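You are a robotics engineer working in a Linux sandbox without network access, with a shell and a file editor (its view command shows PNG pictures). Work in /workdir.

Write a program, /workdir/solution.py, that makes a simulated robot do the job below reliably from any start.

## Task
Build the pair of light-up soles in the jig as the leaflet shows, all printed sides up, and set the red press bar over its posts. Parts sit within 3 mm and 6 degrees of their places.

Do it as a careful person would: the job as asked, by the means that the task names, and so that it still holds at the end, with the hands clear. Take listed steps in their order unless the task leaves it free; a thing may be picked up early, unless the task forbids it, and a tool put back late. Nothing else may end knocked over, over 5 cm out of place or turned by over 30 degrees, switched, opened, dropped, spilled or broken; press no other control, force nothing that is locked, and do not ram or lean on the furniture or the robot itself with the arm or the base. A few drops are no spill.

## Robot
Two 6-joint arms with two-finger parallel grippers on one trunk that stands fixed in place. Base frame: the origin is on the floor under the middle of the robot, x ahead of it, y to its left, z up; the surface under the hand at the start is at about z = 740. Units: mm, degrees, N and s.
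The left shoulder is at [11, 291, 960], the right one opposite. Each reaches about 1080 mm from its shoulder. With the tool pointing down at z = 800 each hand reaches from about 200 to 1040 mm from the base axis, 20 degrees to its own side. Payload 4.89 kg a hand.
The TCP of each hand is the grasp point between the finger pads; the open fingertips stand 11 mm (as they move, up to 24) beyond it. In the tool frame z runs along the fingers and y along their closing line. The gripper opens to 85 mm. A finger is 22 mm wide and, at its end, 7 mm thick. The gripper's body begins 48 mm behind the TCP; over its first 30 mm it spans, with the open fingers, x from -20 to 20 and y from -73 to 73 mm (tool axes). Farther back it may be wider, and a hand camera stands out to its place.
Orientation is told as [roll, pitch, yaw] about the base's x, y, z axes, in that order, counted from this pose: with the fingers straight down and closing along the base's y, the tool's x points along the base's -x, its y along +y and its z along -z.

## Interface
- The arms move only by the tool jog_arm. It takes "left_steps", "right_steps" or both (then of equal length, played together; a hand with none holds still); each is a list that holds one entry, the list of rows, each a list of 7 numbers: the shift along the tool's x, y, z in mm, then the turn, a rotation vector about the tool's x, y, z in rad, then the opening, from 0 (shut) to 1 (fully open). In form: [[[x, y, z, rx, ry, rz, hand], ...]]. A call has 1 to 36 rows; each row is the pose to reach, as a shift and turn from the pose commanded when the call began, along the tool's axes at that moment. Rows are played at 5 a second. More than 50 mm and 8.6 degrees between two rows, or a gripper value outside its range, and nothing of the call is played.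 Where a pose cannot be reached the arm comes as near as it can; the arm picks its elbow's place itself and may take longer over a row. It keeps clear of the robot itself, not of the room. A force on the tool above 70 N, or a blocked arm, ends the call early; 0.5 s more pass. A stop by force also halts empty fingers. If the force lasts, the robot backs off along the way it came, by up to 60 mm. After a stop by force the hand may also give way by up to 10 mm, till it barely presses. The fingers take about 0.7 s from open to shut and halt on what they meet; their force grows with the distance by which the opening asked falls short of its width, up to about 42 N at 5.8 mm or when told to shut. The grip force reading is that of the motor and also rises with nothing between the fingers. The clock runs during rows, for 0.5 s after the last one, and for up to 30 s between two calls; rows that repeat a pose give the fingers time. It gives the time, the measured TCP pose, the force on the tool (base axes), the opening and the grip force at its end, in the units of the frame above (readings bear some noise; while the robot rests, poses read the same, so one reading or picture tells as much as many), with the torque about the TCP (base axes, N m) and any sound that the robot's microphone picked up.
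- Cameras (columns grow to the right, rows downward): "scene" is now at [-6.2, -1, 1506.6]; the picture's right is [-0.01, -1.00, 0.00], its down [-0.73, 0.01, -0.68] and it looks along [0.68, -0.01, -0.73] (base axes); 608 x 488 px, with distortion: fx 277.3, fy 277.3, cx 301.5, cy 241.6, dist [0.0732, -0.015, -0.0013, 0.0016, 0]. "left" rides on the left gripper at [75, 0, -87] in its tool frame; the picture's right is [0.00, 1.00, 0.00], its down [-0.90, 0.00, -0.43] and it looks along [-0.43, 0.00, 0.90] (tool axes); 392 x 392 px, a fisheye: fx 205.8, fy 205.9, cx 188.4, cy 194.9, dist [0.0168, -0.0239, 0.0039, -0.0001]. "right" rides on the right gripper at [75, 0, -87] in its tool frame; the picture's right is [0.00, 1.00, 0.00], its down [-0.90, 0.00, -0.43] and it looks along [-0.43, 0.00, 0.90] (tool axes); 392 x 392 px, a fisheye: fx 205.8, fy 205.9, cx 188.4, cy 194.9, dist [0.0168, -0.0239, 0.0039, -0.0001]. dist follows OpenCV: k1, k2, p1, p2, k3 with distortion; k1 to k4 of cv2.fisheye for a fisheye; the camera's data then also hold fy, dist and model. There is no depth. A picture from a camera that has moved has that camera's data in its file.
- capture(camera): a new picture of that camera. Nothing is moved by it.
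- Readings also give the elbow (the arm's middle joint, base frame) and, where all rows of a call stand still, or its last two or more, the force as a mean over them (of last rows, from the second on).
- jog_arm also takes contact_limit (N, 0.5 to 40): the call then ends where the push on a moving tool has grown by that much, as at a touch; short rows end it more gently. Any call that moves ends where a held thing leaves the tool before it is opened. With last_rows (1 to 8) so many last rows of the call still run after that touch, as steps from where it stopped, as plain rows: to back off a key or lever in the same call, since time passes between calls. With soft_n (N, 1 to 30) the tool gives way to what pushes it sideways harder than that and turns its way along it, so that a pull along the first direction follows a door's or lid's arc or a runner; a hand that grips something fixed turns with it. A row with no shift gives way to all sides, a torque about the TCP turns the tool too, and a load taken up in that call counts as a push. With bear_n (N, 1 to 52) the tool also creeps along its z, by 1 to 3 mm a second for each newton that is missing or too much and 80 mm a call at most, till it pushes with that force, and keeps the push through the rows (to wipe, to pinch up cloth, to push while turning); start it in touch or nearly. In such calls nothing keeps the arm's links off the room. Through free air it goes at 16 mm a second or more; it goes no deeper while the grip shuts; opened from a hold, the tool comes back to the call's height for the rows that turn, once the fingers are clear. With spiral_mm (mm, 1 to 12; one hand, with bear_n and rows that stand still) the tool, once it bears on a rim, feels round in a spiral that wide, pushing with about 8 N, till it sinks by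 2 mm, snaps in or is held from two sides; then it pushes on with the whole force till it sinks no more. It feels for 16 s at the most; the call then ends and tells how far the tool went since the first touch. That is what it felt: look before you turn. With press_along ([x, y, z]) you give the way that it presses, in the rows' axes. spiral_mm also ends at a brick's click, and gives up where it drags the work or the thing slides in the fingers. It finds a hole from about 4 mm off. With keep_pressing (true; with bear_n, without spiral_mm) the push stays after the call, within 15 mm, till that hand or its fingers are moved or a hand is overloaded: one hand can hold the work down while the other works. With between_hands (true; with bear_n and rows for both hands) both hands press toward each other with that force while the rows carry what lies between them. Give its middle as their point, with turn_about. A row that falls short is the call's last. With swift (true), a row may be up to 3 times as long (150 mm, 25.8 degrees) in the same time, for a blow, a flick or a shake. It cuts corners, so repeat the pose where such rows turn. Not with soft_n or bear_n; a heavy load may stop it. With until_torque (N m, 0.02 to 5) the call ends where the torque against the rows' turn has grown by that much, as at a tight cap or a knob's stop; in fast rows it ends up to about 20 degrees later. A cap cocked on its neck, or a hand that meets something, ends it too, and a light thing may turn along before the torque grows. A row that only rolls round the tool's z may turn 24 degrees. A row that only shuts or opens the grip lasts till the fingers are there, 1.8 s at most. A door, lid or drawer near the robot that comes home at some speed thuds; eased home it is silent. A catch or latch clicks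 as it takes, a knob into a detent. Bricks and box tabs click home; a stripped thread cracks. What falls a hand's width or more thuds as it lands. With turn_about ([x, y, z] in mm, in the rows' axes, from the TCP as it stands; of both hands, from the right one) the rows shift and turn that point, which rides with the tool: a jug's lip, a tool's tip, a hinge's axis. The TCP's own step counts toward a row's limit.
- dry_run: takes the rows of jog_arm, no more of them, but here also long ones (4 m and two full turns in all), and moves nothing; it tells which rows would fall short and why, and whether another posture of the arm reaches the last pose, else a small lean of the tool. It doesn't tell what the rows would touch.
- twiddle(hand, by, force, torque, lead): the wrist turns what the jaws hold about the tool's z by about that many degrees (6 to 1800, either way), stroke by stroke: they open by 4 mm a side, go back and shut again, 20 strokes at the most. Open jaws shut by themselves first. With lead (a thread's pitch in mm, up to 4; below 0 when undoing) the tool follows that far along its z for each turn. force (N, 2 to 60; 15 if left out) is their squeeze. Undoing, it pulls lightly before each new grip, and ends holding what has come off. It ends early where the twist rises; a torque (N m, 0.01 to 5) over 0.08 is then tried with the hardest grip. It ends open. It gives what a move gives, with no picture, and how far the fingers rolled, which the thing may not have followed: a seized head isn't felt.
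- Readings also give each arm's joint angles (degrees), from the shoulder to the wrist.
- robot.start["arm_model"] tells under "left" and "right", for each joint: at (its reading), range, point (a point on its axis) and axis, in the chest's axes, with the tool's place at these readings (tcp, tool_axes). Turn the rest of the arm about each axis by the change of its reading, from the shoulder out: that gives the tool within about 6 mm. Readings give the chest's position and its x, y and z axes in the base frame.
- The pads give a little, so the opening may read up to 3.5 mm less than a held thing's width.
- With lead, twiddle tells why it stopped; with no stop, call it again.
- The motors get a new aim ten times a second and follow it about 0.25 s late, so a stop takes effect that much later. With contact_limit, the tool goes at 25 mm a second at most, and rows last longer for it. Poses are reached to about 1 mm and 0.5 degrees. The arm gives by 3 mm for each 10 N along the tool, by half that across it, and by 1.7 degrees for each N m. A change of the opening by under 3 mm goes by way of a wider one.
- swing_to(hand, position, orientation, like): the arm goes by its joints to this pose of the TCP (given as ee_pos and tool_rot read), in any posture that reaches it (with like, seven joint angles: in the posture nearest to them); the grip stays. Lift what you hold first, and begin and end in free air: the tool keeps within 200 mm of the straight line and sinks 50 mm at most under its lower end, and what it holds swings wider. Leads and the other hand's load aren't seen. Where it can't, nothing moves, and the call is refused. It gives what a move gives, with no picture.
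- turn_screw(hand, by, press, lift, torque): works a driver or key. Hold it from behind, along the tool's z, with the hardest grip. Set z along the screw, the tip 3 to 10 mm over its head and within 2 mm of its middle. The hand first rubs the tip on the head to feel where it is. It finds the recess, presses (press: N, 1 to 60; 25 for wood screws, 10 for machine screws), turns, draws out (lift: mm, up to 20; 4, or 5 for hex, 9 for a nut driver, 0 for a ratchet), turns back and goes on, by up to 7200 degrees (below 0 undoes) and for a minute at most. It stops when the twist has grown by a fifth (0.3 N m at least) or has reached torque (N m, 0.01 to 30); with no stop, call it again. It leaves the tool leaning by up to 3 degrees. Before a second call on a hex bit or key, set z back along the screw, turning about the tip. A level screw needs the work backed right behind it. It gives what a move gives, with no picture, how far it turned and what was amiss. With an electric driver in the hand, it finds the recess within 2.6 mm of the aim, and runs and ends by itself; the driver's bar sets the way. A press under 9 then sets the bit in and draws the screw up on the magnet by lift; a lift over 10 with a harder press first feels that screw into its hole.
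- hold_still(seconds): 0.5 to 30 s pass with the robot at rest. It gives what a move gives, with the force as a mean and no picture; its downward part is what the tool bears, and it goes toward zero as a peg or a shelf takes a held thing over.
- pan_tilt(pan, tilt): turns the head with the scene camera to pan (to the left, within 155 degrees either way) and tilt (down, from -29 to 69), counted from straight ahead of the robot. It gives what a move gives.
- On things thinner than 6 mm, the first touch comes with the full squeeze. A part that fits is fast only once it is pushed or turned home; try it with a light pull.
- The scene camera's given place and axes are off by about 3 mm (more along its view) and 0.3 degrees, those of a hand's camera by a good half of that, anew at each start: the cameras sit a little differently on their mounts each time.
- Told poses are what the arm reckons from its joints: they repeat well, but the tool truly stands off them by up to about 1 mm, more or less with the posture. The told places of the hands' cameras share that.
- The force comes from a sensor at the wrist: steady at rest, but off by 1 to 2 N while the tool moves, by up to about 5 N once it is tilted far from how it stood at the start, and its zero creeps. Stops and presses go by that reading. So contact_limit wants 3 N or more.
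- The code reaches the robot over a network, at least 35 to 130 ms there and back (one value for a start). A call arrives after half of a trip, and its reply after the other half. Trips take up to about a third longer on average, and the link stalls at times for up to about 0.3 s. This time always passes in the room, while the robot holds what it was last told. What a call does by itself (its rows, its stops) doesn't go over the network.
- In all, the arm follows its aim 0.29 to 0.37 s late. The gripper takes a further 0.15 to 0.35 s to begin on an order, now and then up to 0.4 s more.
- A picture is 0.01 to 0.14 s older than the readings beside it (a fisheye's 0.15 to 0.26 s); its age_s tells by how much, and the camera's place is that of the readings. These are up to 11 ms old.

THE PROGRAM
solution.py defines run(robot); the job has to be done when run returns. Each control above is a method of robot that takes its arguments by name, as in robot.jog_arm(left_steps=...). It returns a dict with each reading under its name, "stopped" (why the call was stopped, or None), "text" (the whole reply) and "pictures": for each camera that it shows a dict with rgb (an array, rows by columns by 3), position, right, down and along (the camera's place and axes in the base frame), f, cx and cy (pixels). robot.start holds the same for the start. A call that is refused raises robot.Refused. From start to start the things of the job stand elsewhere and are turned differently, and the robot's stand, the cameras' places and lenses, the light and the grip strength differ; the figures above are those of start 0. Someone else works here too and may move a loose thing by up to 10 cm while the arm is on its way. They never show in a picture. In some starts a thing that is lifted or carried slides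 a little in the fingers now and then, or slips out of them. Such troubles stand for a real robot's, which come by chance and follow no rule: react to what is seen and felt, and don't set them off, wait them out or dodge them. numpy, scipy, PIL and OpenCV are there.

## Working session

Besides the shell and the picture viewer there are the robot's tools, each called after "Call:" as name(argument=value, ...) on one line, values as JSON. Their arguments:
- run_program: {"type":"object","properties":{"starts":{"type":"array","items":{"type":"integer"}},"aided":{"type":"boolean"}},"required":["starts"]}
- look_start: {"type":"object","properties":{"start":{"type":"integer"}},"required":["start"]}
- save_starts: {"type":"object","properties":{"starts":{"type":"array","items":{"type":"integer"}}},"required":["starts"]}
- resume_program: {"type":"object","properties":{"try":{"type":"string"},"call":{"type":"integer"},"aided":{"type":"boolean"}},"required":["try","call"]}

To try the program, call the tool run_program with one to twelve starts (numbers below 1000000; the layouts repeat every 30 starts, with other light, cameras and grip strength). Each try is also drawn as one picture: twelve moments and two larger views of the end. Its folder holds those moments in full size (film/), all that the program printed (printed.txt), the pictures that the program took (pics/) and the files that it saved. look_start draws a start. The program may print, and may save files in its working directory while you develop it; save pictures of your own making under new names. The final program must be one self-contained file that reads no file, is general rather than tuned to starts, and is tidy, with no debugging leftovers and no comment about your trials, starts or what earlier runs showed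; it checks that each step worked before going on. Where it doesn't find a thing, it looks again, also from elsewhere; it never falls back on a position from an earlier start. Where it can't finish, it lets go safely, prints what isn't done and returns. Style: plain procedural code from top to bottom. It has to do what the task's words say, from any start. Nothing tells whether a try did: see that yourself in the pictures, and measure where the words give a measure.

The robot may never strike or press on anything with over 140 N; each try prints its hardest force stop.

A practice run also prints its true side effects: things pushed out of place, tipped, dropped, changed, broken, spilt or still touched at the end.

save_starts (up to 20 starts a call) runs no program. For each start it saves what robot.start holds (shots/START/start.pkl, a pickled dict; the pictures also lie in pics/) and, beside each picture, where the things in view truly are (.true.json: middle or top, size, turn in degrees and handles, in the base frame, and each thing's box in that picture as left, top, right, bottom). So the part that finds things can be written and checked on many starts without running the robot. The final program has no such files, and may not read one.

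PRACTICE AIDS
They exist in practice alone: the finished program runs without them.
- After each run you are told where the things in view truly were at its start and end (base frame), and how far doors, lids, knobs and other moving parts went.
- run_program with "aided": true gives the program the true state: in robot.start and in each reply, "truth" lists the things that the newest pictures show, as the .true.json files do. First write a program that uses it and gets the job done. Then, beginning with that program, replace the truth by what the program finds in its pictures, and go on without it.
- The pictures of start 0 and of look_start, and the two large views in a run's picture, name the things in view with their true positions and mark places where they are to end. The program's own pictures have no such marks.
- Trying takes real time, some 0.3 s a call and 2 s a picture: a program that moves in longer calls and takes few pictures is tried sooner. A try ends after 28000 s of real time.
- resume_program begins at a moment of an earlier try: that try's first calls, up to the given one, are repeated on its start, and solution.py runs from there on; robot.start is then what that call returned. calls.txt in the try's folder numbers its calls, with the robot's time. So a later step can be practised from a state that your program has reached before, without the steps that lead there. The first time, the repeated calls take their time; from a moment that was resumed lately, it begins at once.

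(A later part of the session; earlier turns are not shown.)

```bash
cd /workdir && ls && wc -l src/*.py && cat build.sh
```

```text
X.pkl
after.sh
after2.sh
build.sh
camlib.py
core.py
ed.py
ev.sh
judge.py
lg.sh
lib0.py
modelfit.py
mont.py
ov.py
per.py
pics
runs
shots
show.py
solution.py
src
src_bak016
src_bak018
src_bak020
start0
stats.py
t_adj.py
t_arch.py
t_arch2.py
t_arch3.py
t_arch4.py
t_blot.py
t_blot2.py
t_close.py
t_col.py
t_dims.py
t_disc.py
t_held.py
t_id.py
t_jigarch.py
t_jigarch2.py
t_jigarch3.py
t_mask.py
t_plan.py
t_plan2.py
t_print.py
t_scene.py
t_seatcol.py
t_where.py
truth.py
v
why.sh
zstat.py
  213 src/a_shapes.py
  262 src/b_sight.py
  198 src/c_arms.py
  233 src/d_find.py
  668 src/e_work.py
   37 src/x_aim.py
   27 src/x_ins.py
  111 src/z_dev.py
 1749 total
#!/bin/bash
# build.sh dev|final [mode]
cd /workdir
cat src/a_shapes.py src/b_sight.py src/c_arms.py src/d_find.py src/e_work.py > core.py
if [ "$1" = dev ]; then (cat core.py; echo "EXTRA_LOG = (); MODE = '$2'"; cat src/z_dev.py) > solution.py; else cp core.py solution.py; fi
python3 -c "import ast,sys; ast.parse(open('/workdir/solution.py').read())" && echo built
```

```bash
cd /workdir && cat src/e_work.py
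```

```text
# ---------------------------------------------------------------- grasping

# Where the fingers may take a part, the best first: how far along it, and its width there.
THICK_GRIPS = [(-28.0, 58.5), (38.0, 73.0), (-55.0, 59.0)]
THIN_GRIPS = [(-28.0, 50.7), (38.0, 65.0), (-55.0, 51.2)]
GRIPS = {'outsole': THICK_GRIPS, 'tread': THICK_GRIPS, 'midsole': THIN_GRIPS, 'insole': THIN_GRIPS,
         'light module': [(0.0, 22.0)], 'arch support': [(0.0, 16.0)], 'toe cushion': [(0.0, 34.0)],
         'press bar': [(0.0, 28.0), (32.0, 28.0)]}
# The height of the fingertips over a held part's underside.
TIPS = {'outsole': 9.0, 'tread': 7.0, 'light module': 7.0, 'arch support': 6.5, 'toe cushion': 7.0, 'midsole': 3.0,
        'insole': 0.5, 'press bar': 11.0}
LOAD = {'outsole': 120.0, 'tread': 120.0, 'midsole': 115.0, 'insole': 115.0, 'press bar': 115.0}
SQUEEZE = 7.0
TIPPING = 52.0  # the turn after which a part that stood on its edge falls flat
MOST_TRIES = 6  # to take a part from one place
DETOUR = 30.0  # the cost of a grasp after which the part has to be set down and taken anew
# A finger's thickness and half its width, by the height over its tip.
FINGER = ([0, 8, 9, 36, 45, 60], [7.5, 7.5, 13.5, 13.5, 31, 31], [11, 11, 11, 11, 14, 20])


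def grips_on(kind):
    """The ways to set the fingers on a part: their place and turn on it, its width there, whether it
    can be seated so, and a cost. Some reach less far down or stand aside, for a part in a tight spot."""
    if kind not in INSERTS:
        for (rank, (along, width)), turn, higher in itertools.product(
                enumerate(GRIPS[kind]), (0, 180), (0,) if kind in THIN else (0, 14.0 - TIPS[kind])):
            yield np.array([along, 0, higher, turn]), width, True, 6 * rank + 2 * higher
        return
    for turn, aside in itertools.product(range(0, 360, 15), (0, 4, -4, 8, -8)):
        square = kind == 'toe cushion' or turn % 180 == 0
        width = GRIPS[kind][0][1] if square else np.ptp(footprint(kind)[0] @ frame(0, 0, 0, turn)[:2, 1])
        seatable = square and not aside
        cost = DETOUR * (not seatable) + abs(aside) + (0 if square else 3 + abs(wrap(turn, 90)) / 4)
        yield within([0, 0, 0, turn], [aside, 0, 0])[:4], width, seatable, cost


def grip_in_part(kind, spot, width, lean):
    """The hand's pose in the part's frame. A leaning hand has the lowest corner of its pads near
    the part's middle."""
    if not lean:
        return within(spot, [0, 0, TIPS[kind] + tip_reach(width)])
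    corner = within(spot, [2.5 * np.sign(lean), 0, 2.5, 0, lean])
    return within(corner, [-11 * np.sign(lean), 0, tip_reach(width)])


def grasp_pose(rig, hand, kind, pose, grip):
    """The hand's pose for a grip. It leans with a long part that lies aslant."""
    if kind in INSERTS or np.abs(pose[4:]).max() < 4:
        pose = np.r_[pose[:2], carry(pose, [grip[0], 0, 0])[2], pose[3], 0, 0]
    return unwound(rig, hand, within(pose, grip))


def room_map(view, kind, side, pose):
    """A function that gives the distance of points from whatever lies on the table round a part."""
    grid = ground_grid(pose[:2] - 130, pose[:2] + 130, TABLE, 1.0)
    others = ((colour_layer(view, 'table') < 0.3) & (view['clear'] > 0)).astype(np.uint8)
    outline = footprint(kind, side, 1.5)[0]
    for piece in np.array_split(np.argsort(outline[:, 0]), 6 if kind in SOLES else 1):
        ends = np.abs(outline[:, 0] - outline[piece, 0].mean()) <= np.ptp(outline[piece, 0]) / 2 + 5
        cover(view, others, carry(pose, np.vstack([at_height(outline[ends], z) for z in (0, HEIGHT[kind])])))
    taken = cv2.morphologyEx(sample(others, project(view, grid), cv2.INTER_NEAREST), cv2.MORPH_OPEN,
                             np.ones((3, 3), np.uint8))
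    room = cv2.distanceTransform(1 - taken, cv2.DIST_L2, 5) - cv2.distanceTransform(taken, cv2.DIST_L2, 5)
    return lambda points: sample(room, (points[None, :, :2] - grid[0, 0, :2])[..., ::-1])[0]


def obstacles(rig, hand):
    """Points on the upper edges of the jig, its posts and the parts built in."""
    jig = rig['jig'][hand]
    clouds = [carry(jig, at_height(box_outline(100, 130, 8)[0], HEIGHT['jig']))]
    for y, z in itertools.product((-POST_Y, POST_Y), (POST_TOP, POST_TOP - 15, POST_TOP - 30)):
        clouds.append(carry(jig, at_height(box_outline(5, 5, 5, (POST_X, y))[0], z)))
    for kind, side in rig['done']:
        for grow in (0, -3.3) if kind == 'outsole' else (0,):
            clouds.append(carry(seat(rig, hand, kind, side), at_height(footprint(kind, side, grow)[0], HEIGHT[kind])))
    return np.vstack(clouds)


def clearance(points, pose, opening):
    """The least distance of the points from the gripper and from the space between its fingers."""
    local = carry(relative(pose, np.zeros(6)), points)
    x, y, z = np.abs(local[:, 0]), np.abs(local[:, 1]), local[:, 2] + tip_reach(opening)
    thickness, half_width = (np.interp(z, FINGER[0], sizes) for sizes in FINGER[1:])
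    fingers = np.where(z > -0.5, np.maximum(x - half_width, y - opening / 2 - thickness), np.inf)
    body = np.linalg.norm(local[:, None] - OPEN_HAND[:2, :3], axis=2) - OPEN_HAND[:2, 3] - 3
    return min(fingers.min(), body.min())


def seating_pose(rig, hand, kind, side, held, width):
    """The hand's pose that puts the held part into its seat, or None if the arm can't reach it.
    `held` is the part's pose in the hand's frame."""
    place, options = seat(rig, hand, kind, side), []
    for turn in range(0, 360, SYMMETRY.get(kind, 360)):
        pose = hand_for(place + [0, 0, 0, turn, 0, 0], held)
        if feasible(rig, hand, pose, hand_balls(width, LOAD.get(kind, 0))):
            pose = unwound(rig, hand, pose)
            awkward = abs(wrap(pose[3] - place[3])) if kind != 'press bar' else abs(posture(rig, hand, pose)[1])
            options.append((awkward, pose))
    return min(options, key=lambda option: option[0])[1] if options else None


def hand_for(place, held):
    """The hand's pose that brings the held part to the place, with the fingertips level."""
    pose = numbers(frame(*place) @ np.linalg.inv(frame(*held)))
    pose[5] = 0.0
    return pose + np.r_[place[:3] - within(pose, held)[:3], 0, 0, 0]


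def failures_at(rig, pose):
    """How often a hand has been at about this pose in vain."""
    return sum(np.linalg.norm(failed[:2] - pose[:2]) < 12 and abs(wrap(failed[3] - pose[3])) < 20
               for failed in rig['failed_grasps'])


def plan_grasp(rig, kind, side, pose, room=None, overturned=False, limit=np.inf):
    """The best way to take a part that belongs on this side, at a cost under the limit, or None. A
    direct grasp can put it into its seat, or hand it over if it is upside down; after any other it
    has to be set down where it is easier to take."""
    fixed = {hand: obstacles(rig, hand) for hand in SIDES}
    # The tilt of an arch support can't be seen in the fingers, so it goes to its seat only from the flat table.
    level = kind != 'arch support' or (pose[2] < TABLE + 5 and np.abs(pose[4:]).max() < 4)
    best = None
    for (spot, width, seatable, cost), hand in itertools.product(sorted(grips_on(kind), key=lambda g: g[3]), SIDES):
        if cost >= limit:
            break
        for lean in (0, 10, -10, 18, -18, 26, 34, 42) if kind in INSERTS and not spot[:2].any() else (0,):
            grip = grip_in_part(kind, spot, width, lean)
            goal = grasp_pose(rig, hand, kind, pose, grip)
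            if feasible(rig, hand, goal, hand_balls(width + 9), FULL_STRETCH - 3 if lean else EASY_STRETCH):
                break
        else:
            continue
        direct = seatable and level and not lean and (overturned or seating_pose(
            rig, hand, kind, side, relative(grip, np.zeros(6)), width) is not None)
        length, wrist = posture(rig, hand, goal)
        cost += DETOUR * (seatable and not direct) + abs(lean) / 4 + abs(wrist) / 60
        cost += length / 100 + max(0, length - 770) / 10 + 30 * abs((frame(*pose) @ frame(*spot))[2, 1])
        cost += 25 * failures_at(rig, goal)
        for play, risk in ((4.5, 0), (2.5, 6)):
            opening = width + 2 * play
            space = clearance(fixed[hand], goal, opening) if cost + risk < limit else 0.0
            if space < 1.0:
                continue
            if room is not None:
                tips = [(x, s * y, -tip_reach(width)) for x in (-11, -4, 4, 11) for s in (1, -1)
                        for y in (opening / 2, opening / 2 + (13 if kind in THIN else 7))]
                space = min(space, room(carry(goal, tips)).min())
            risk += 2 * np.clip(5 - space, 0, 5) + 20 * np.clip(1 - space, 0, 4)
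            if cost + risk < limit:
                limit = cost + risk
                best = dict(hand=hand, grip=grip, width=width, opening=opening, direct=direct, cost=limit)
    return best


def tries_at(rig, pose):
    """How often a part at about this place has been tried in this step."""
    return sum(np.linalg.norm(tried[:2] - pose[:2]) < 10 for tried in rig['tried'])


def is_holding(rig, hand, width):
    return width - 3.7 < gap(rig, hand) < width + 2.0


def grasp(rig, find):
    """Take a part as planned. Gives its pose in the hand's frame, or None with the hand empty."""
    hand, kind, pose, grip, width = (find[key] for key in ('hand', 'kind', 'pose', 'grip', 'width'))
    goal = grasp_pose(rig, hand, kind, pose, grip)
    top = carry(pose, at_height(footprint(kind)[0], HEIGHT[kind]))[:, 2].max()
    hover = max(TABLE + 34, top + 10) - (goal[2] - tip_reach(width))
    if not travel(rig, hand, lifted(goal, goal[2] + hover), opening=find['opening'], rest=3):
        rig['failed_grasps'].append(goal)
        return None
    view, model = look(rig, hand), edge_model(kind, find['side'], where='jig' if pose[2] > TABLE + 6 else 'table')
    tilt = 0.2 if kind not in THIN and np.abs(pose[4:]).max() < 1 else 2.0
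    pose, _ = fit([find['view'], view], model, pose, (3, 3, 4, 3, tilt, tilt), reaches=(5, 3, 2, 1.5))
    if fit([view], model, pose, np.full(6, 0.2), reaches=(1.5,))[1] < LEAST_QUALITY - 0.1:
        rig['failed_grasps'].append(goal)
        return None
    if kind == 'toe cushion':
        pose[3] = goal[3] - grip[3]
    goal = grasp_pose(rig, hand, kind, pose, grip)
    move(rig, hand, lifted(goal, goal[2] + hover - 3), step=3.0)
    if touch_down(rig, hand, goal[2], step=3.0) or tcp(rig, hand)[2] < goal[2] + 1.5:
        move(rig, hand, opening=width - SQUEEZE, rest=5)
        if is_holding(rig, hand, width):
            held = relative(tcp(rig, hand), pose)
            move(rig, hand, lifted(rig['aim'][hand], goal[2] + 15), step=5.0)
            if is_holding(rig, hand, width):
                return held
            rig['astray'] = True
        set_opening(rig, hand, find['opening'])
    rig['failed_grasps'].append(goal)
    rise(rig, hand)
    return None


def measure_held(rig, hand, kind, side, held, view):
    """The part's pose in the hand's frame, or None if it isn't seen there. The pads set an insert
    straight; any part may have slid along them or swung between them."""
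    model = edge_model(kind, side, where='hand')
    in_hand = dict(view, camera=np.linalg.inv(frame(*tcp(rig, hand))) @ view['camera'])
    if kind in INSERTS:
        yaw = held[3] if kind == 'toe cushion' else held[3] - wrap(held[3], 180)
        held, sway = np.array([held[0], 0, held[2], yaw, held[4], 0]), (0.3, 0.1)
    else:
        sway = 2.0, 3.0
    sat, quality = fit([in_hand], model, held, (0.6, sway[0], 0.25, sway[1], 0.3, 0.3), reaches=(3, 2, 1.5, 1.5))
    if quality > GOOD_QUALITY:
        return sat
    swing = 0.3 if kind == 'arch support' else 5.0  # its two round ends are all that shows, and they tell no tilt
    spread = 3, sway[0], 2, sway[1], swing, 1
    fits = [fit([in_hand], model, held + [x, 0, z, 0, 0, 0], spread, reaches=(6, 4, 2.5, 1.5))
            for x, z in ((0, 0), (-4, 0), (4, 0), (0, -4))]
    slid, slid_quality = max(fits, key=lambda entry: entry[1])
    if max(quality, slid_quality) < LEAST_QUALITY - 0.1:
        return None
    return slid if slid_quality > quality + 0.15 else sat


# ---------------------------------------------------------------- seating

# How far over its seat a part first meets the edge of its recess, or the bar its posts.
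ENTRY = {'outsole': 5.0, 'light module': 5.0, 'arch support': 5.0, 'toe cushion': 5.0, 'midsole': 10.0,
         'insole': 3.0, 'press bar': 20.5}
# How far each number of the pose of an outsole or the bar may be from that of its seat.
PLAY = (2.5, 2.5, 2.0, 3, 1.5, 3.5)


def measure_outsole(rig, hand, side, view):
    """Note how the outsole lies in its cavity, which leaves it some play."""
    filled = [kind for kind in INSERTS if (kind, side) in rig['done']]
    guess = within(rig['jig'][hand], rig['outsoles'].get(side, seat_in_jig(rig, 'outsole', side)))
    pose, quality = fit([view], edge_model('outsole', side, filled), guess, (1, 1, 0.15, 1, 0.1, 0.1),
                        reaches=(2.5, 1.5, 1.5))
    if quality > LEAST_QUALITY:
        found = relative(rig['jig'][hand], pose)
        rig['outsoles'][side] = np.r_[found[:2], CAVITY_FLOOR, found[3], 0, 0]


def wiggle(rig, hand, radius, turn, force):
    """Bear down lightly and feel round in a spiral, rocking about the vertical, and come back."""
    shares = np.r_[np.linspace(0.3, 1, 12), np.ones(6), 0.6, 0.3, 0, 0]
    angles = np.arange(len(shares)) * 2 * np.pi / 7.5
    offsets = np.array([(radius * np.cos(a), radius * np.sin(a), 0, turn * np.sin(0.6 * a), 0, 0) for a in angles])
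    move(rig, hand, *(rig['aim'][hand] + shares[:, None] * offsets), bear_n=force)


def insert(rig, kind, side, hand, held, width):
    """Bring the held part into its seat. True once it is as deep as the fingers let it go."""
    load = LOAD.get(kind, 0)
    for _ in range(3):
        goal = seating_pose(rig, hand, kind, side, held, width)
        if goal is None or not is_holding(rig, hand, width):
            return False
        hover = lifted(goal, goal[2] + ENTRY[kind] + (20 if kind in INSERTS else 10))
        if np.linalg.norm(rig['aim'][hand][:2] - goal[:2]) < 10:
            move(rig, hand, lifted(rig['aim'][hand], hover[2]), hover, step=8.0, rest=2)
        else:
            travel(rig, hand, hover, load, rest=2)
        if not is_holding(rig, hand, width):
            return False
        view = look(rig, hand)
        held = measure_held(rig, hand, kind, side, held, view)
        if held is None:
            return False
        if kind in INSERTS:
            outline = footprint(kind, grow=2.0)[0]
            cover(view, view['clear'], carry(within(tcp(rig, hand), held),
                                             np.vstack([at_height(outline, z) for z in (0, HEIGHT[kind])])))
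            measure_outsole(rig, hand, side, view)
        goal = seating_pose(rig, hand, kind, side, held, width)
        if goal is None:
            return False
        tips = relative(held, [0, 0, -tip_reach(width)])[2]
< truncated lines 275-368 >
...         return there
    return None


def set_down(rig, hand, kind, side, pose, held, width, roll=0.0):
    """Put the held part down on a free place of the table, from where it is taken anew. With the hand
    rolled, a part that stood on its edge falls flat there. Gives the place, or None if the part
    slipped out on the way."""
    place = free_place(rig, hand, kind, side, pose, held, abs(rig['aim'][hand][4]) > 5, 45.0 if roll else 0.0)
    if place is None:
        place = pose
    goal = hand_for(place, held)
    travel(rig, hand, lifted(goal, goal[2] + 30), LOAD.get(kind, 0))
    if roll and is_holding(rig, hand, width):
        rolled = [rig['aim'][hand] + [0, 0, 10, 0, 0, sign * roll] for sign in (1, -1)]
        move(rig, hand, min(rolled, key=lambda way: posture(rig, hand, way)[0]))
    if not is_holding(rig, hand, width):
        return None
    touch_down(rig, hand, TABLE + 10, force=3.0, step=3.0)
    if roll:
        move(rig, hand, rig['aim'][hand] + [0, 0, 3, 0, 0, 0])
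    set_opening(rig, hand, width + 7)
    here = rig['aim'][hand]
    move(rig, hand, np.r_[carry(here, [0, 0, 35 if roll else 15]), here[3:]], step=4.0)
    if roll:
        move(rig, hand, np.r_[here[:2], TRAVEL, here[3], 0, 0])
    rig['set_down'].append((*place[:2], LOAD.get(kind, 20) + 15))
    return place


def nudge(rig, kind, pose):
    """Push a part that is hemmed in a little way into the open, a long one at an end, with the back of a
    finger that passes low beside it or just over the jig or an outsole's rim. Gives the part's new place,
    or None."""
    ground, ways = ground_under(rig, pose), []
    stations, push = ((0,), 12.0) if kind in INSERTS else ((-55, 48), 25.0)
    levels = [level for level in (ground + 2, HEIGHT['jig'] + 1, RIM_TOP + 0.8)
              if ground < level < pose[2] - TABLE + HEIGHT[kind] - 1]
    for hand in SIDES:
        walls = obstacles(rig, hand)
        walls = walls[walls[:, 2] > TABLE + ground + 2]
        for along, yaw, level in itertools.product(stations, range(0, 360, 10), levels):
            spot = carry(pose, [along, 0, 0])
            line = unwound(rig, hand, np.r_[spot[:2], rig['jig'][hand][2] + level + tip_reach(2), yaw, 0, 0])
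            x, y, _ = carry(relative(line, pose), at_height(footprint(kind)[0], 0)).T
            behind = y[np.abs(x) < 11].min() - 8.5
            start, end, place = (np.r_[carry(line, [0, y, 0]), line[3:]] for y in (behind - 7, behind + push, push))
            before, after = (np.linalg.norm(walls[:, :2] - at[:2], axis=1).min() for at in (spot, place))
            if after > before and feasible(rig, hand, start, hand_balls(2)) \
                    and min(clearance(walls, start, 2), clearance(walls, end, 2)) > 1:
                cost = level / 3 - after + 15 * failures_at(rig, start) + np.abs(posture(rig, hand, start)).sum() / 100
                ways.append((cost, hand, start, end, np.r_[pose[:2] + place[:2] - spot[:2], TABLE, pose[3:]]))
    if not ways:
        return None
    _, hand, start, end, place = min(ways, key=lambda way: way[0])
    rig['failed_grasps'].append(start)
    park(rig, other(hand))
    travel(rig, hand, lifted(start, start[2] + 28), opening=2, rest=2)
    if touch_down(rig, hand, start[2], force=3.0) or tcp(rig, hand)[2] < start[2] + 0.7:
        move(rig, hand, end, step=3.0, contact_limit=4.0)
        move(rig, hand, (start + rig['aim'][hand]) / 2)
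    rise(rig, hand)
    return place


def salvage(rig, kind, pose, breadth):
    """Take a part that lies in no known way, feeling for the ground, and lay it on the table. One that
    stands on its edge is tipped there, an insert held by its ends. Gives the part's new place, or None."""
    on_edge = breadth < min(GRIPS[kind][0][1], 21)
    ground = TABLE + is_over_jig(rig, pose) * (1.5 + (HEIGHT['jig'] if kind in INSERTS else RIM_TOP))
    ways = []
    for hand, turn, (along, by_ends) in itertools.product(
            SIDES, (0, 180), ((0, False), (0, True)) if kind in INSERTS else ((0, False), (35, False), (-35, False))):
        span = 2 * INSERTS[kind][0] if by_ends else breadth
        opening = min(span + 13, FULL_OPENING)
        low = unwound(rig, hand, within(lifted(pose, ground), [along, 0, tip_reach(opening), turn + 90 * by_ends]))
        if feasible(rig, hand, low, hand_balls(opening)) and clearance(obstacles(rig, hand), low, opening) > 1:
            cost = np.abs(posture(rig, hand, low)).sum() + 10 * abs(along) + 500 * (by_ends != on_edge)
            ways.append((cost + 200 * failures_at(rig, low), hand, low, by_ends, span, opening))
    if not ways or tries_at(rig, pose) == MOST_TRIES - 1:
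        return nudge(rig, kind, pose)
    _, hand, low, by_ends, span, opening = min(ways, key=lambda way: way[0])
    park(rig, other(hand))
    travel(rig, hand, lifted(low, TRAVEL), opening=opening)
    move(rig, hand, lifted(low, low[2] + 45), step=15.0)
    touch_down(rig, hand, low[2] - 1, force=3.0)
    move(rig, hand, rig['aim'][hand] + [0, 0, 3.5 + tip_reach(span) - tip_reach(opening), 0, 0, 0])
    move(rig, hand, opening=0.0, rest=7)
    width = gap(rig, hand)
    if not 3 < width < span + 3:
        rig['failed_grasps'].append(low)
        set_opening(rig, hand, opening)
        rise(rig, hand)
        return None
    move(rig, hand, rig['aim'][hand] + [0, 0, 15, 0, 0, 0], step=5.0)
    held = relative(within([0, 0, 15, 0, TIPPING * (on_edge and by_ends)], [0, 0, tip_reach(width)]), np.zeros(6))
    return set_down(rig, hand, kind, open_sides(rig, kind)[0], np.r_[pose[:2], TABLE, low[3:]], held, width,
                    TIPPING * (on_edge and kind == 'press bar'))


def turn_over(rig, giver, kind, held, width):
    """Pass a part that is upside down to the other hand, the two facing each other in the air.
    Gives that hand, the part's pose in it and its width there; or the same of the first hand if the
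    other one didn't get hold of it."""
    taker = other(giver)
    along = relative(held, np.zeros(6))[0]
    along, new_width = max(GRIPS[kind], key=lambda grip: abs(grip[0] - along))
    heading, turn, tilt = -45.0 * SIDES[giver], 0.0, (90.0, 0.0)
    if kind == 'light module':
        new_width, turn, tilt = 2 * INSERTS[kind][0], 90.0 * SIDES[giver], (0.0, 90.0 * SIDES[giver])
    offer = np.array([*HAND_OVER * [1, SIDES[giver], 1], heading, -90, 0])
    part = frame(*offer) @ frame(*held)
    pads = PAD_HEIGHT if kind == 'press bar' else 0.0
    depth = pads + min(HEIGHT[kind] + 1, 9)
    take = np.r_[(part @ [along, 0, depth - tip_reach(new_width), 1])[:3], heading + turn, *tilt]
    outward = np.r_[frame(0, 0, 0, heading)[:3, 0], 0, 0, 0]
    near, away = take + 60 * outward, np.r_[(take + 170 * outward)[:4], 0, 0]
    passed = (travel(rig, giver, np.r_[offer[:4], 0, 0], LOAD.get(kind, 0)) and move(rig, giver, offer)
              and travel(rig, taker, away, opening=new_width + 14) and move(rig, taker, near, rest=2)
              and move(rig, taker, take, step=5.0, contact_limit=6.0))
    if passed:
        move(rig, taker, opening=new_width - SQUEEZE, rest=6)
        passed = is_holding(rig, taker, new_width)
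    if passed:
        set_opening(rig, giver, width + 12)
    else:
        set_opening(rig, taker, new_width + 14)
    if np.linalg.norm((rig['aim'][taker] - take)[:3]) < 169:
        move(rig, taker, near, step=10.0)
        move(rig, taker, away)
    move(rig, giver, np.r_[rig['aim'][giver][:3], heading, 0, 0])
    if not passed:
        park(rig, taker)
        return giver, held, width
    park(rig, giver)
    upright = part @ frame(0, 0, HEIGHT[kind] + pads, 0, 0, 180)
    return taker, numbers(np.linalg.inv(frame(*take)) @ upright), new_width


# ---------------------------------------------------------------- the job


def open_sides(rig, kind):
    """The sides on which a part of this kind is still missing. The one bar counts as the left."""
    return [side for side in (['left'] if kind == 'press bar' else SIDES) if (kind, side) not in rig['done']]


def choose_side(rig, kind, pose):
    """The open seat that suits a part at this pose best, with an eye on the next part of its kind."""
    sides = open_sides(rig, kind)

    def cost(side, at):
        plan = plan_grasp(rig, kind, side, at)
        return plan['cost'] if plan else 100.0

    if len(sides) == 1:
        return sides[0]
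    others = spots(rig, kind)[:1]
    return min(sides, key=lambda side: 100 * rig['balked'].count(side) + cost(side, pose) + sum(
        cost(rest, spot) for spot in others for rest in sides if rest != side))


def inspect(rig, kind, rough):
    """Measure a loose part near a rough pose from above, with the hand that is to take it. Of a part
    that lies in no known way or defies the grasps, it gives just the place and the breadth; of a
    sole that is hemmed in, just the place."""
    side = 'left' if kind == 'tread' else choose_side(rig, kind, rough)
    plan = plan_grasp(rig, kind, side, rough, overturned=kind == 'tread')
    hand = plan['hand'] if plan else nearer_hand(rough)
    height = TRAVEL + (50 if kind == 'press bar' else 0)
    for _ in range(4):
        view = look_down_on(rig, hand, rough, height)
        found = identify(rig, view, kind, rough)
        blotch = find_blotch(rig, view, kind, rough) if rig['astray'] and not found and kind not in SOLES else None
        if blotch and np.linalg.norm(blotch['pose'][:2] - rough[:2]) >= 12:
            rough = blotch['pose']
            continue
        if blotch:
            return blotch
        if not found:  # glare may hide it from straight above
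            view = look_down_on(rig, hand, rough[:2] + [-45, 45 * SIDES[hand]], height)
            found = identify(rig, view, kind, rough)
        if not found:
            return None
        side, pose = found
        overturned = is_overturned(view, kind, pose)
        if kind not in SOLES:
            side = choose_side(rig, kind, pose)
        if (kind, side) in rig['done'] and not overturned:
            return None
        room = room_map(view, kind, side, pose) if pose[2] < TABLE + 5 else None
        plan = plan_grasp(rig, kind, side, pose, room, overturned)
        if (plan and plan['hand'] != hand) or np.linalg.norm(pose[:2] - rough[:2]) > 30:
            hand, rough = plan['hand'] if plan else hand, pose
        elif kind not in SOLES and (not plan or tries_at(rig, pose) >= 2):
            return find_blotch(rig, view, kind, pose) or dict(pose=pose, breadth=GRIPS[kind][0][1])
        elif not plan:
            return dict(pose=pose)
        else:
            return dict(plan, kind=kind, side=side, pose=pose, view=view, overturned=overturned)
    return None


def search(rig, kind):
    """A loose part of this kind and the way to take it, or None if there is none to be found."""
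    for guise, rough in places_to_look(rig, kind):
        find = inspect(rig, guise, rough)
        if find is not None and tries_at(rig, find['pose']) < MOST_TRIES:
            return find
    return None


def settle(rig, hand, kind, side, *views):
    """Note a part as done if it lies in its seat. If it doesn't, it may lie anywhere on the jig."""
    seated = is_seated(rig, hand, kind, side, *views)
    if seated:
        rig['done'].append((kind, side))
    else:
        rig['astray'] = True
    return seated


def build_in(rig, kind, find):
    """Bring a part into its seat, or to where it is better to take; the hand ends empty. Gives the
    place at which to look for it if it isn't in its seat yet."""
    if 'breadth' in find:
        return salvage(rig, kind, find['pose'], find['breadth'])
    if 'hand' not in find:
        return nudge(rig, kind, find['pose'])
    hand, side, pose, width = (find[key] for key in ('hand', 'side', 'pose', 'width'))
    held = grasp(rig, find)
    if held is None:
        return pose
    balked = False
    if find['direct'] and find['overturned']:
        hand, held, width = turn_over(rig, hand, find['kind'], held, width)
        side = other(side) if kind in SOLES else side
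    elif find['direct'] and insert(rig, kind, side, hand, held, width):
        let_go(rig, hand, width)
        if settle(rig, hand, kind, side, *([] if kind in THIN or kind in INSERTS else [look(rig, hand)])):
            return None
        rig['balked'].append(side)
        return seat(rig, hand, kind, side)
    elif find['direct'] and is_holding(rig, hand, width):
        rig['balked'].append(side)
        balked = True
    place = set_down(rig, hand, kind, side, pose, held, width) if is_holding(rig, hand, width) else None
    if place is None:
        let_go(rig, hand, width + 4)
    # A part that has slipped out may have fallen into its seat, and a seat that balks may be filled.
    if (place is None or balked) and side in open_sides(rig, kind) and settle(rig, hand, kind, side):
        return place
    return rig['jig'][hand] if place is None else place


def do_step(rig, kind):
    """Bring every part of one kind into its seat. True if they are all there."""
    rig.update(tried=[], failed_grasps=[], balked=[], astray=False)
    for _ in range(20):
        find = search(rig, kind) if open_sides(rig, kind) else None
        if find is None:
            break
        rig['tried'].append(find['pose'])
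        place = build_in(rig, kind, find)
        if place is not None:
            spots(rig, kind).insert(0, place)
    return all(settle(rig, nearer_hand(rig['jig']['left']), kind, side) for side in open_sides(rig, kind))


def take_bearings(rig):
    """Find the jig and measure it with both hands. That also shows how far the head camera is off."""
    rough = find_fixtures(rig)
    if rough is None or not all(any(calibrate(rig, hand, rough) for _ in range(3)) for hand in SIDES):
        return False
    rig['head_shift'] = rig['jig']['left'][:2] - rough[:2]
    rig['overview']['camera'][:2, 3] += rig['head_shift']
    if rig['leaflet'] is not None:
        rig['leaflet'][:2] += rig['head_shift']
    return True


def run(robot):
    """Do the leaflet's steps in their order; a step that fails ends the work."""
    start = robot.start
    rig = dict(robot=robot, reading=start, aim={}, opening={hand: FULL_OPENING for hand in SIDES}, adrift=set(),
               shoulders={hand: np.add(start['chest position'], start['arm_model'][hand]['point'][0])
                          for hand in SIDES},
               mount={hand: np.zeros(6) for hand in SIDES}, head_shift=np.zeros(2), jig={}, leaflet=None,
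               outsoles={}, done=[])
    for hand in SIDES:
        rig['aim'][hand] = tcp(rig, hand)
    if take_bearings(rig):
        for kind in STEPS:
            if not do_step(rig, kind):
                break
    else:
        print('The jig was not found.')
    for hand in SIDES:
        park(rig, hand)
    missing = [kind if kind == 'press bar' else f'{side} {kind}' for kind in STEPS for side in open_sides(rig, kind)]
    print('Not done: ' + ', '.join(missing) if missing else 'Both soles are built and the press bar is on.')
```

```bash
cd /workdir && sed -n 270,372p src/e_work.py
```

```text
            measure_outsole(rig, hand, side, view)
        goal = seating_pose(rig, hand, kind, side, held, width)
        if goal is None:
            return False
        tips = relative(held, [0, 0, -tip_reach(width)])[2]
        depth = ENTRY[kind] if kind == 'press bar' else min(ENTRY[kind], tips)
        bottom = goal[2] + ENTRY[kind] - depth
        deep_enough = bottom + np.clip(0.55 * depth, 1.5, 2.75)
        move(rig, hand, lifted(goal, goal[2] + ENTRY[kind] + 1.0), step=5.0, rest=1)
        move(rig, hand, rest=6 + int(depth / 2.5), bear_n=5.0)
        if tcp(rig, hand)[2] > bottom + 1.5 and is_holding(rig, hand, width):
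            wiggle(rig, hand, 1.3, 0.6 if load else 1.5, 4.0)
        if tcp(rig, hand)[2] > deep_enough and is_holding(rig, hand, width):
            move(rig, hand, rest=3, bear_n=9.0, spiral_mm=3.0)
        if tcp(rig, hand)[2] <= deep_enough:
            return is_holding(rig, hand, width)
    return False


def let_go(rig, hand, width):
    """Open the fingers just enough, and draw them up from the part."""
    set_opening(rig, hand, width + 4.5)
    move(rig, hand, lifted(rig['aim'][hand], rig['aim'][hand][2] + 15), step=5.0, rest=2)


def press_home(rig, hand, kind, side, lying):
    """Press a part down with the shut fingers, a thin layer at its toe and its heel, and feel how deep
    it lies. What stays up is rubbed in, harder each time. True once it is down all over."""
    place = seat(rig, hand, kind, side)
    top = place[2] + HEIGHT[kind] + tip_reach(2)
    stations, down = (60, -62) if kind in THIN else (0,), 0
    for force, along in itertools.product((5.0, 10.0, 16.0), stations):
        start, end = (np.r_[within(pose, [along, 0, 0])[:2], top + 20, place[3], 0, 0] for pose in (lying, place))
        if rig['aim'][hand][2] > top + 25:
            travel(rig, hand, start, opening=2, rest=3)
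        elif not any(move(rig, hand, lifted(rig['aim'][hand], start[2]), start, step=25.0) for _ in range(2)):
            break
        touch_down(rig, hand, top - 3, force=5.0)
        if tcp(rig, hand)[2] > top + 1.0:
            move(rig, hand, lifted(end, rig['aim'][hand][2]), step=1.5, rest=2, bear_n=0.8 * force)
            wiggle(rig, hand, 2.0, 0.0, force)
        down = down + 1 if -2.0 < tcp(rig, hand)[2] - top <= 1.0 else 0
        if down == len(stations):
            break
    rise(rig, hand)
    return down == len(stations)


def is_seated(rig, hand, kind, side, *views):
    """Whether a part lies in its seat. Views from beside an outsole or the bar tell its height; that of
    an insert or a thin layer is felt."""
    if kind in THIN and not feasible(rig, hand, within(seat(rig, hand, kind, side), [65, 0, 30])):
        hand = other(hand)
    place, model = seat(rig, hand, kind, side), edge_model(kind, side, where='seat')
    if kind == 'press bar':
        view = look_down_on(rig, hand, place, TRAVEL + 60)
    else:
        view = look_down_on(rig, hand, seat(rig, hand, 'outsole', side))
    if kind in THIN:
        face = carry(place, at_height(sole_outline(side, -6.0)[0], HEIGHT[kind]))
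        lying, quality = fit([view], model, place + [0, 0, 3, 0, 0, 0], (5, 5, 3, 4, 3, 3), reaches=(8, 6, 4, 2.5, 1.5))
        return (colour_share(view, COLOUR[kind], face) > 0.7 and not is_overturned(view, kind, place)
                and press_home(rig, hand, kind, side, lying if quality > LEAST_QUALITY else place))
    lying, quality = fit([*views, view], model, place, (2, 2, 3, 3, 2, 0.5 if kind == 'press bar' else 2),
                         reaches=(4, 2.5, 1.5, 1.5))
    offset = np.abs(relative(place, lying))
    if quality < LEAST_QUALITY or is_overturned(view, kind, lying):
        return False
    if kind in INSERTS:
        face = carry(place, at_height(footprint(kind, grow=-3.0)[0], HEIGHT[kind]))
        seated = (colour_share(view, 'purple', face) < 0.25  # the floor of an empty pocket is purple
                  and (offset[[0, 1, 3]] < (4, 4, 10)).all() and press_home(rig, hand, kind, side, lying))
    else:
        seated = (offset <= PLAY).all()
    if seated and kind != 'press bar':
        measure_outsole(rig, hand, side, view)
    return bool(seated)


def free_place(rig, hand, kind, side, pose, held, lean, extra):
    """A free place on the table, with `extra` room round it, where this hand can set the held part
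    down and a hand can take it from for its seat. Gives the part's pose there, or None."""
    view = rig['overview']
    grid = ground_grid(WORK_LOW, WORK_HIGH, TABLE, 5.0)
    blue = (sample(colour_layer(view, 'table'), project(view, grid)) > 0.4).astype(np.uint8)
    for taken in rig['set_down']:
        blue[np.linalg.norm(grid[..., :2] - taken[:2], axis=-1) < taken[2]] = 0
    room = cv2.distanceTransform(np.pad(blue, 1), cv2.DIST_L2, 5)[1:-1, 1:-1] * 5.0
    need = max(LOAD.get(kind, 35), 35 + extra) + 25
    places = grid[::4, ::4][room[::4, ::4] > need]
    cost = sum(np.linalg.norm(places[:, :2] - end[:2], axis=1) for end in (pose, rig['jig'][hand]))
    for place in places[np.argsort(cost)][:200]:
        for yaw in ((pose[3],) if lean else ()) + (rig['jig'][hand][3], 60, -60):
            there = np.r_[place, yaw, 0, 0]
            goal = hand_for(there, held)
            if feasible(rig, hand, goal, hand_balls(load=LOAD.get(kind, 0)), EASY_STRETCH - 10, 25) \
                    and clearance(obstacles(rig, hand), goal, FULL_OPENING) > 5 \
                    and plan_grasp(rig, kind, side, there, limit=11.0) is not None:
                return there
    return None


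def set_down(rig, hand, kind, side, pose, held, width, roll=0.0):
```

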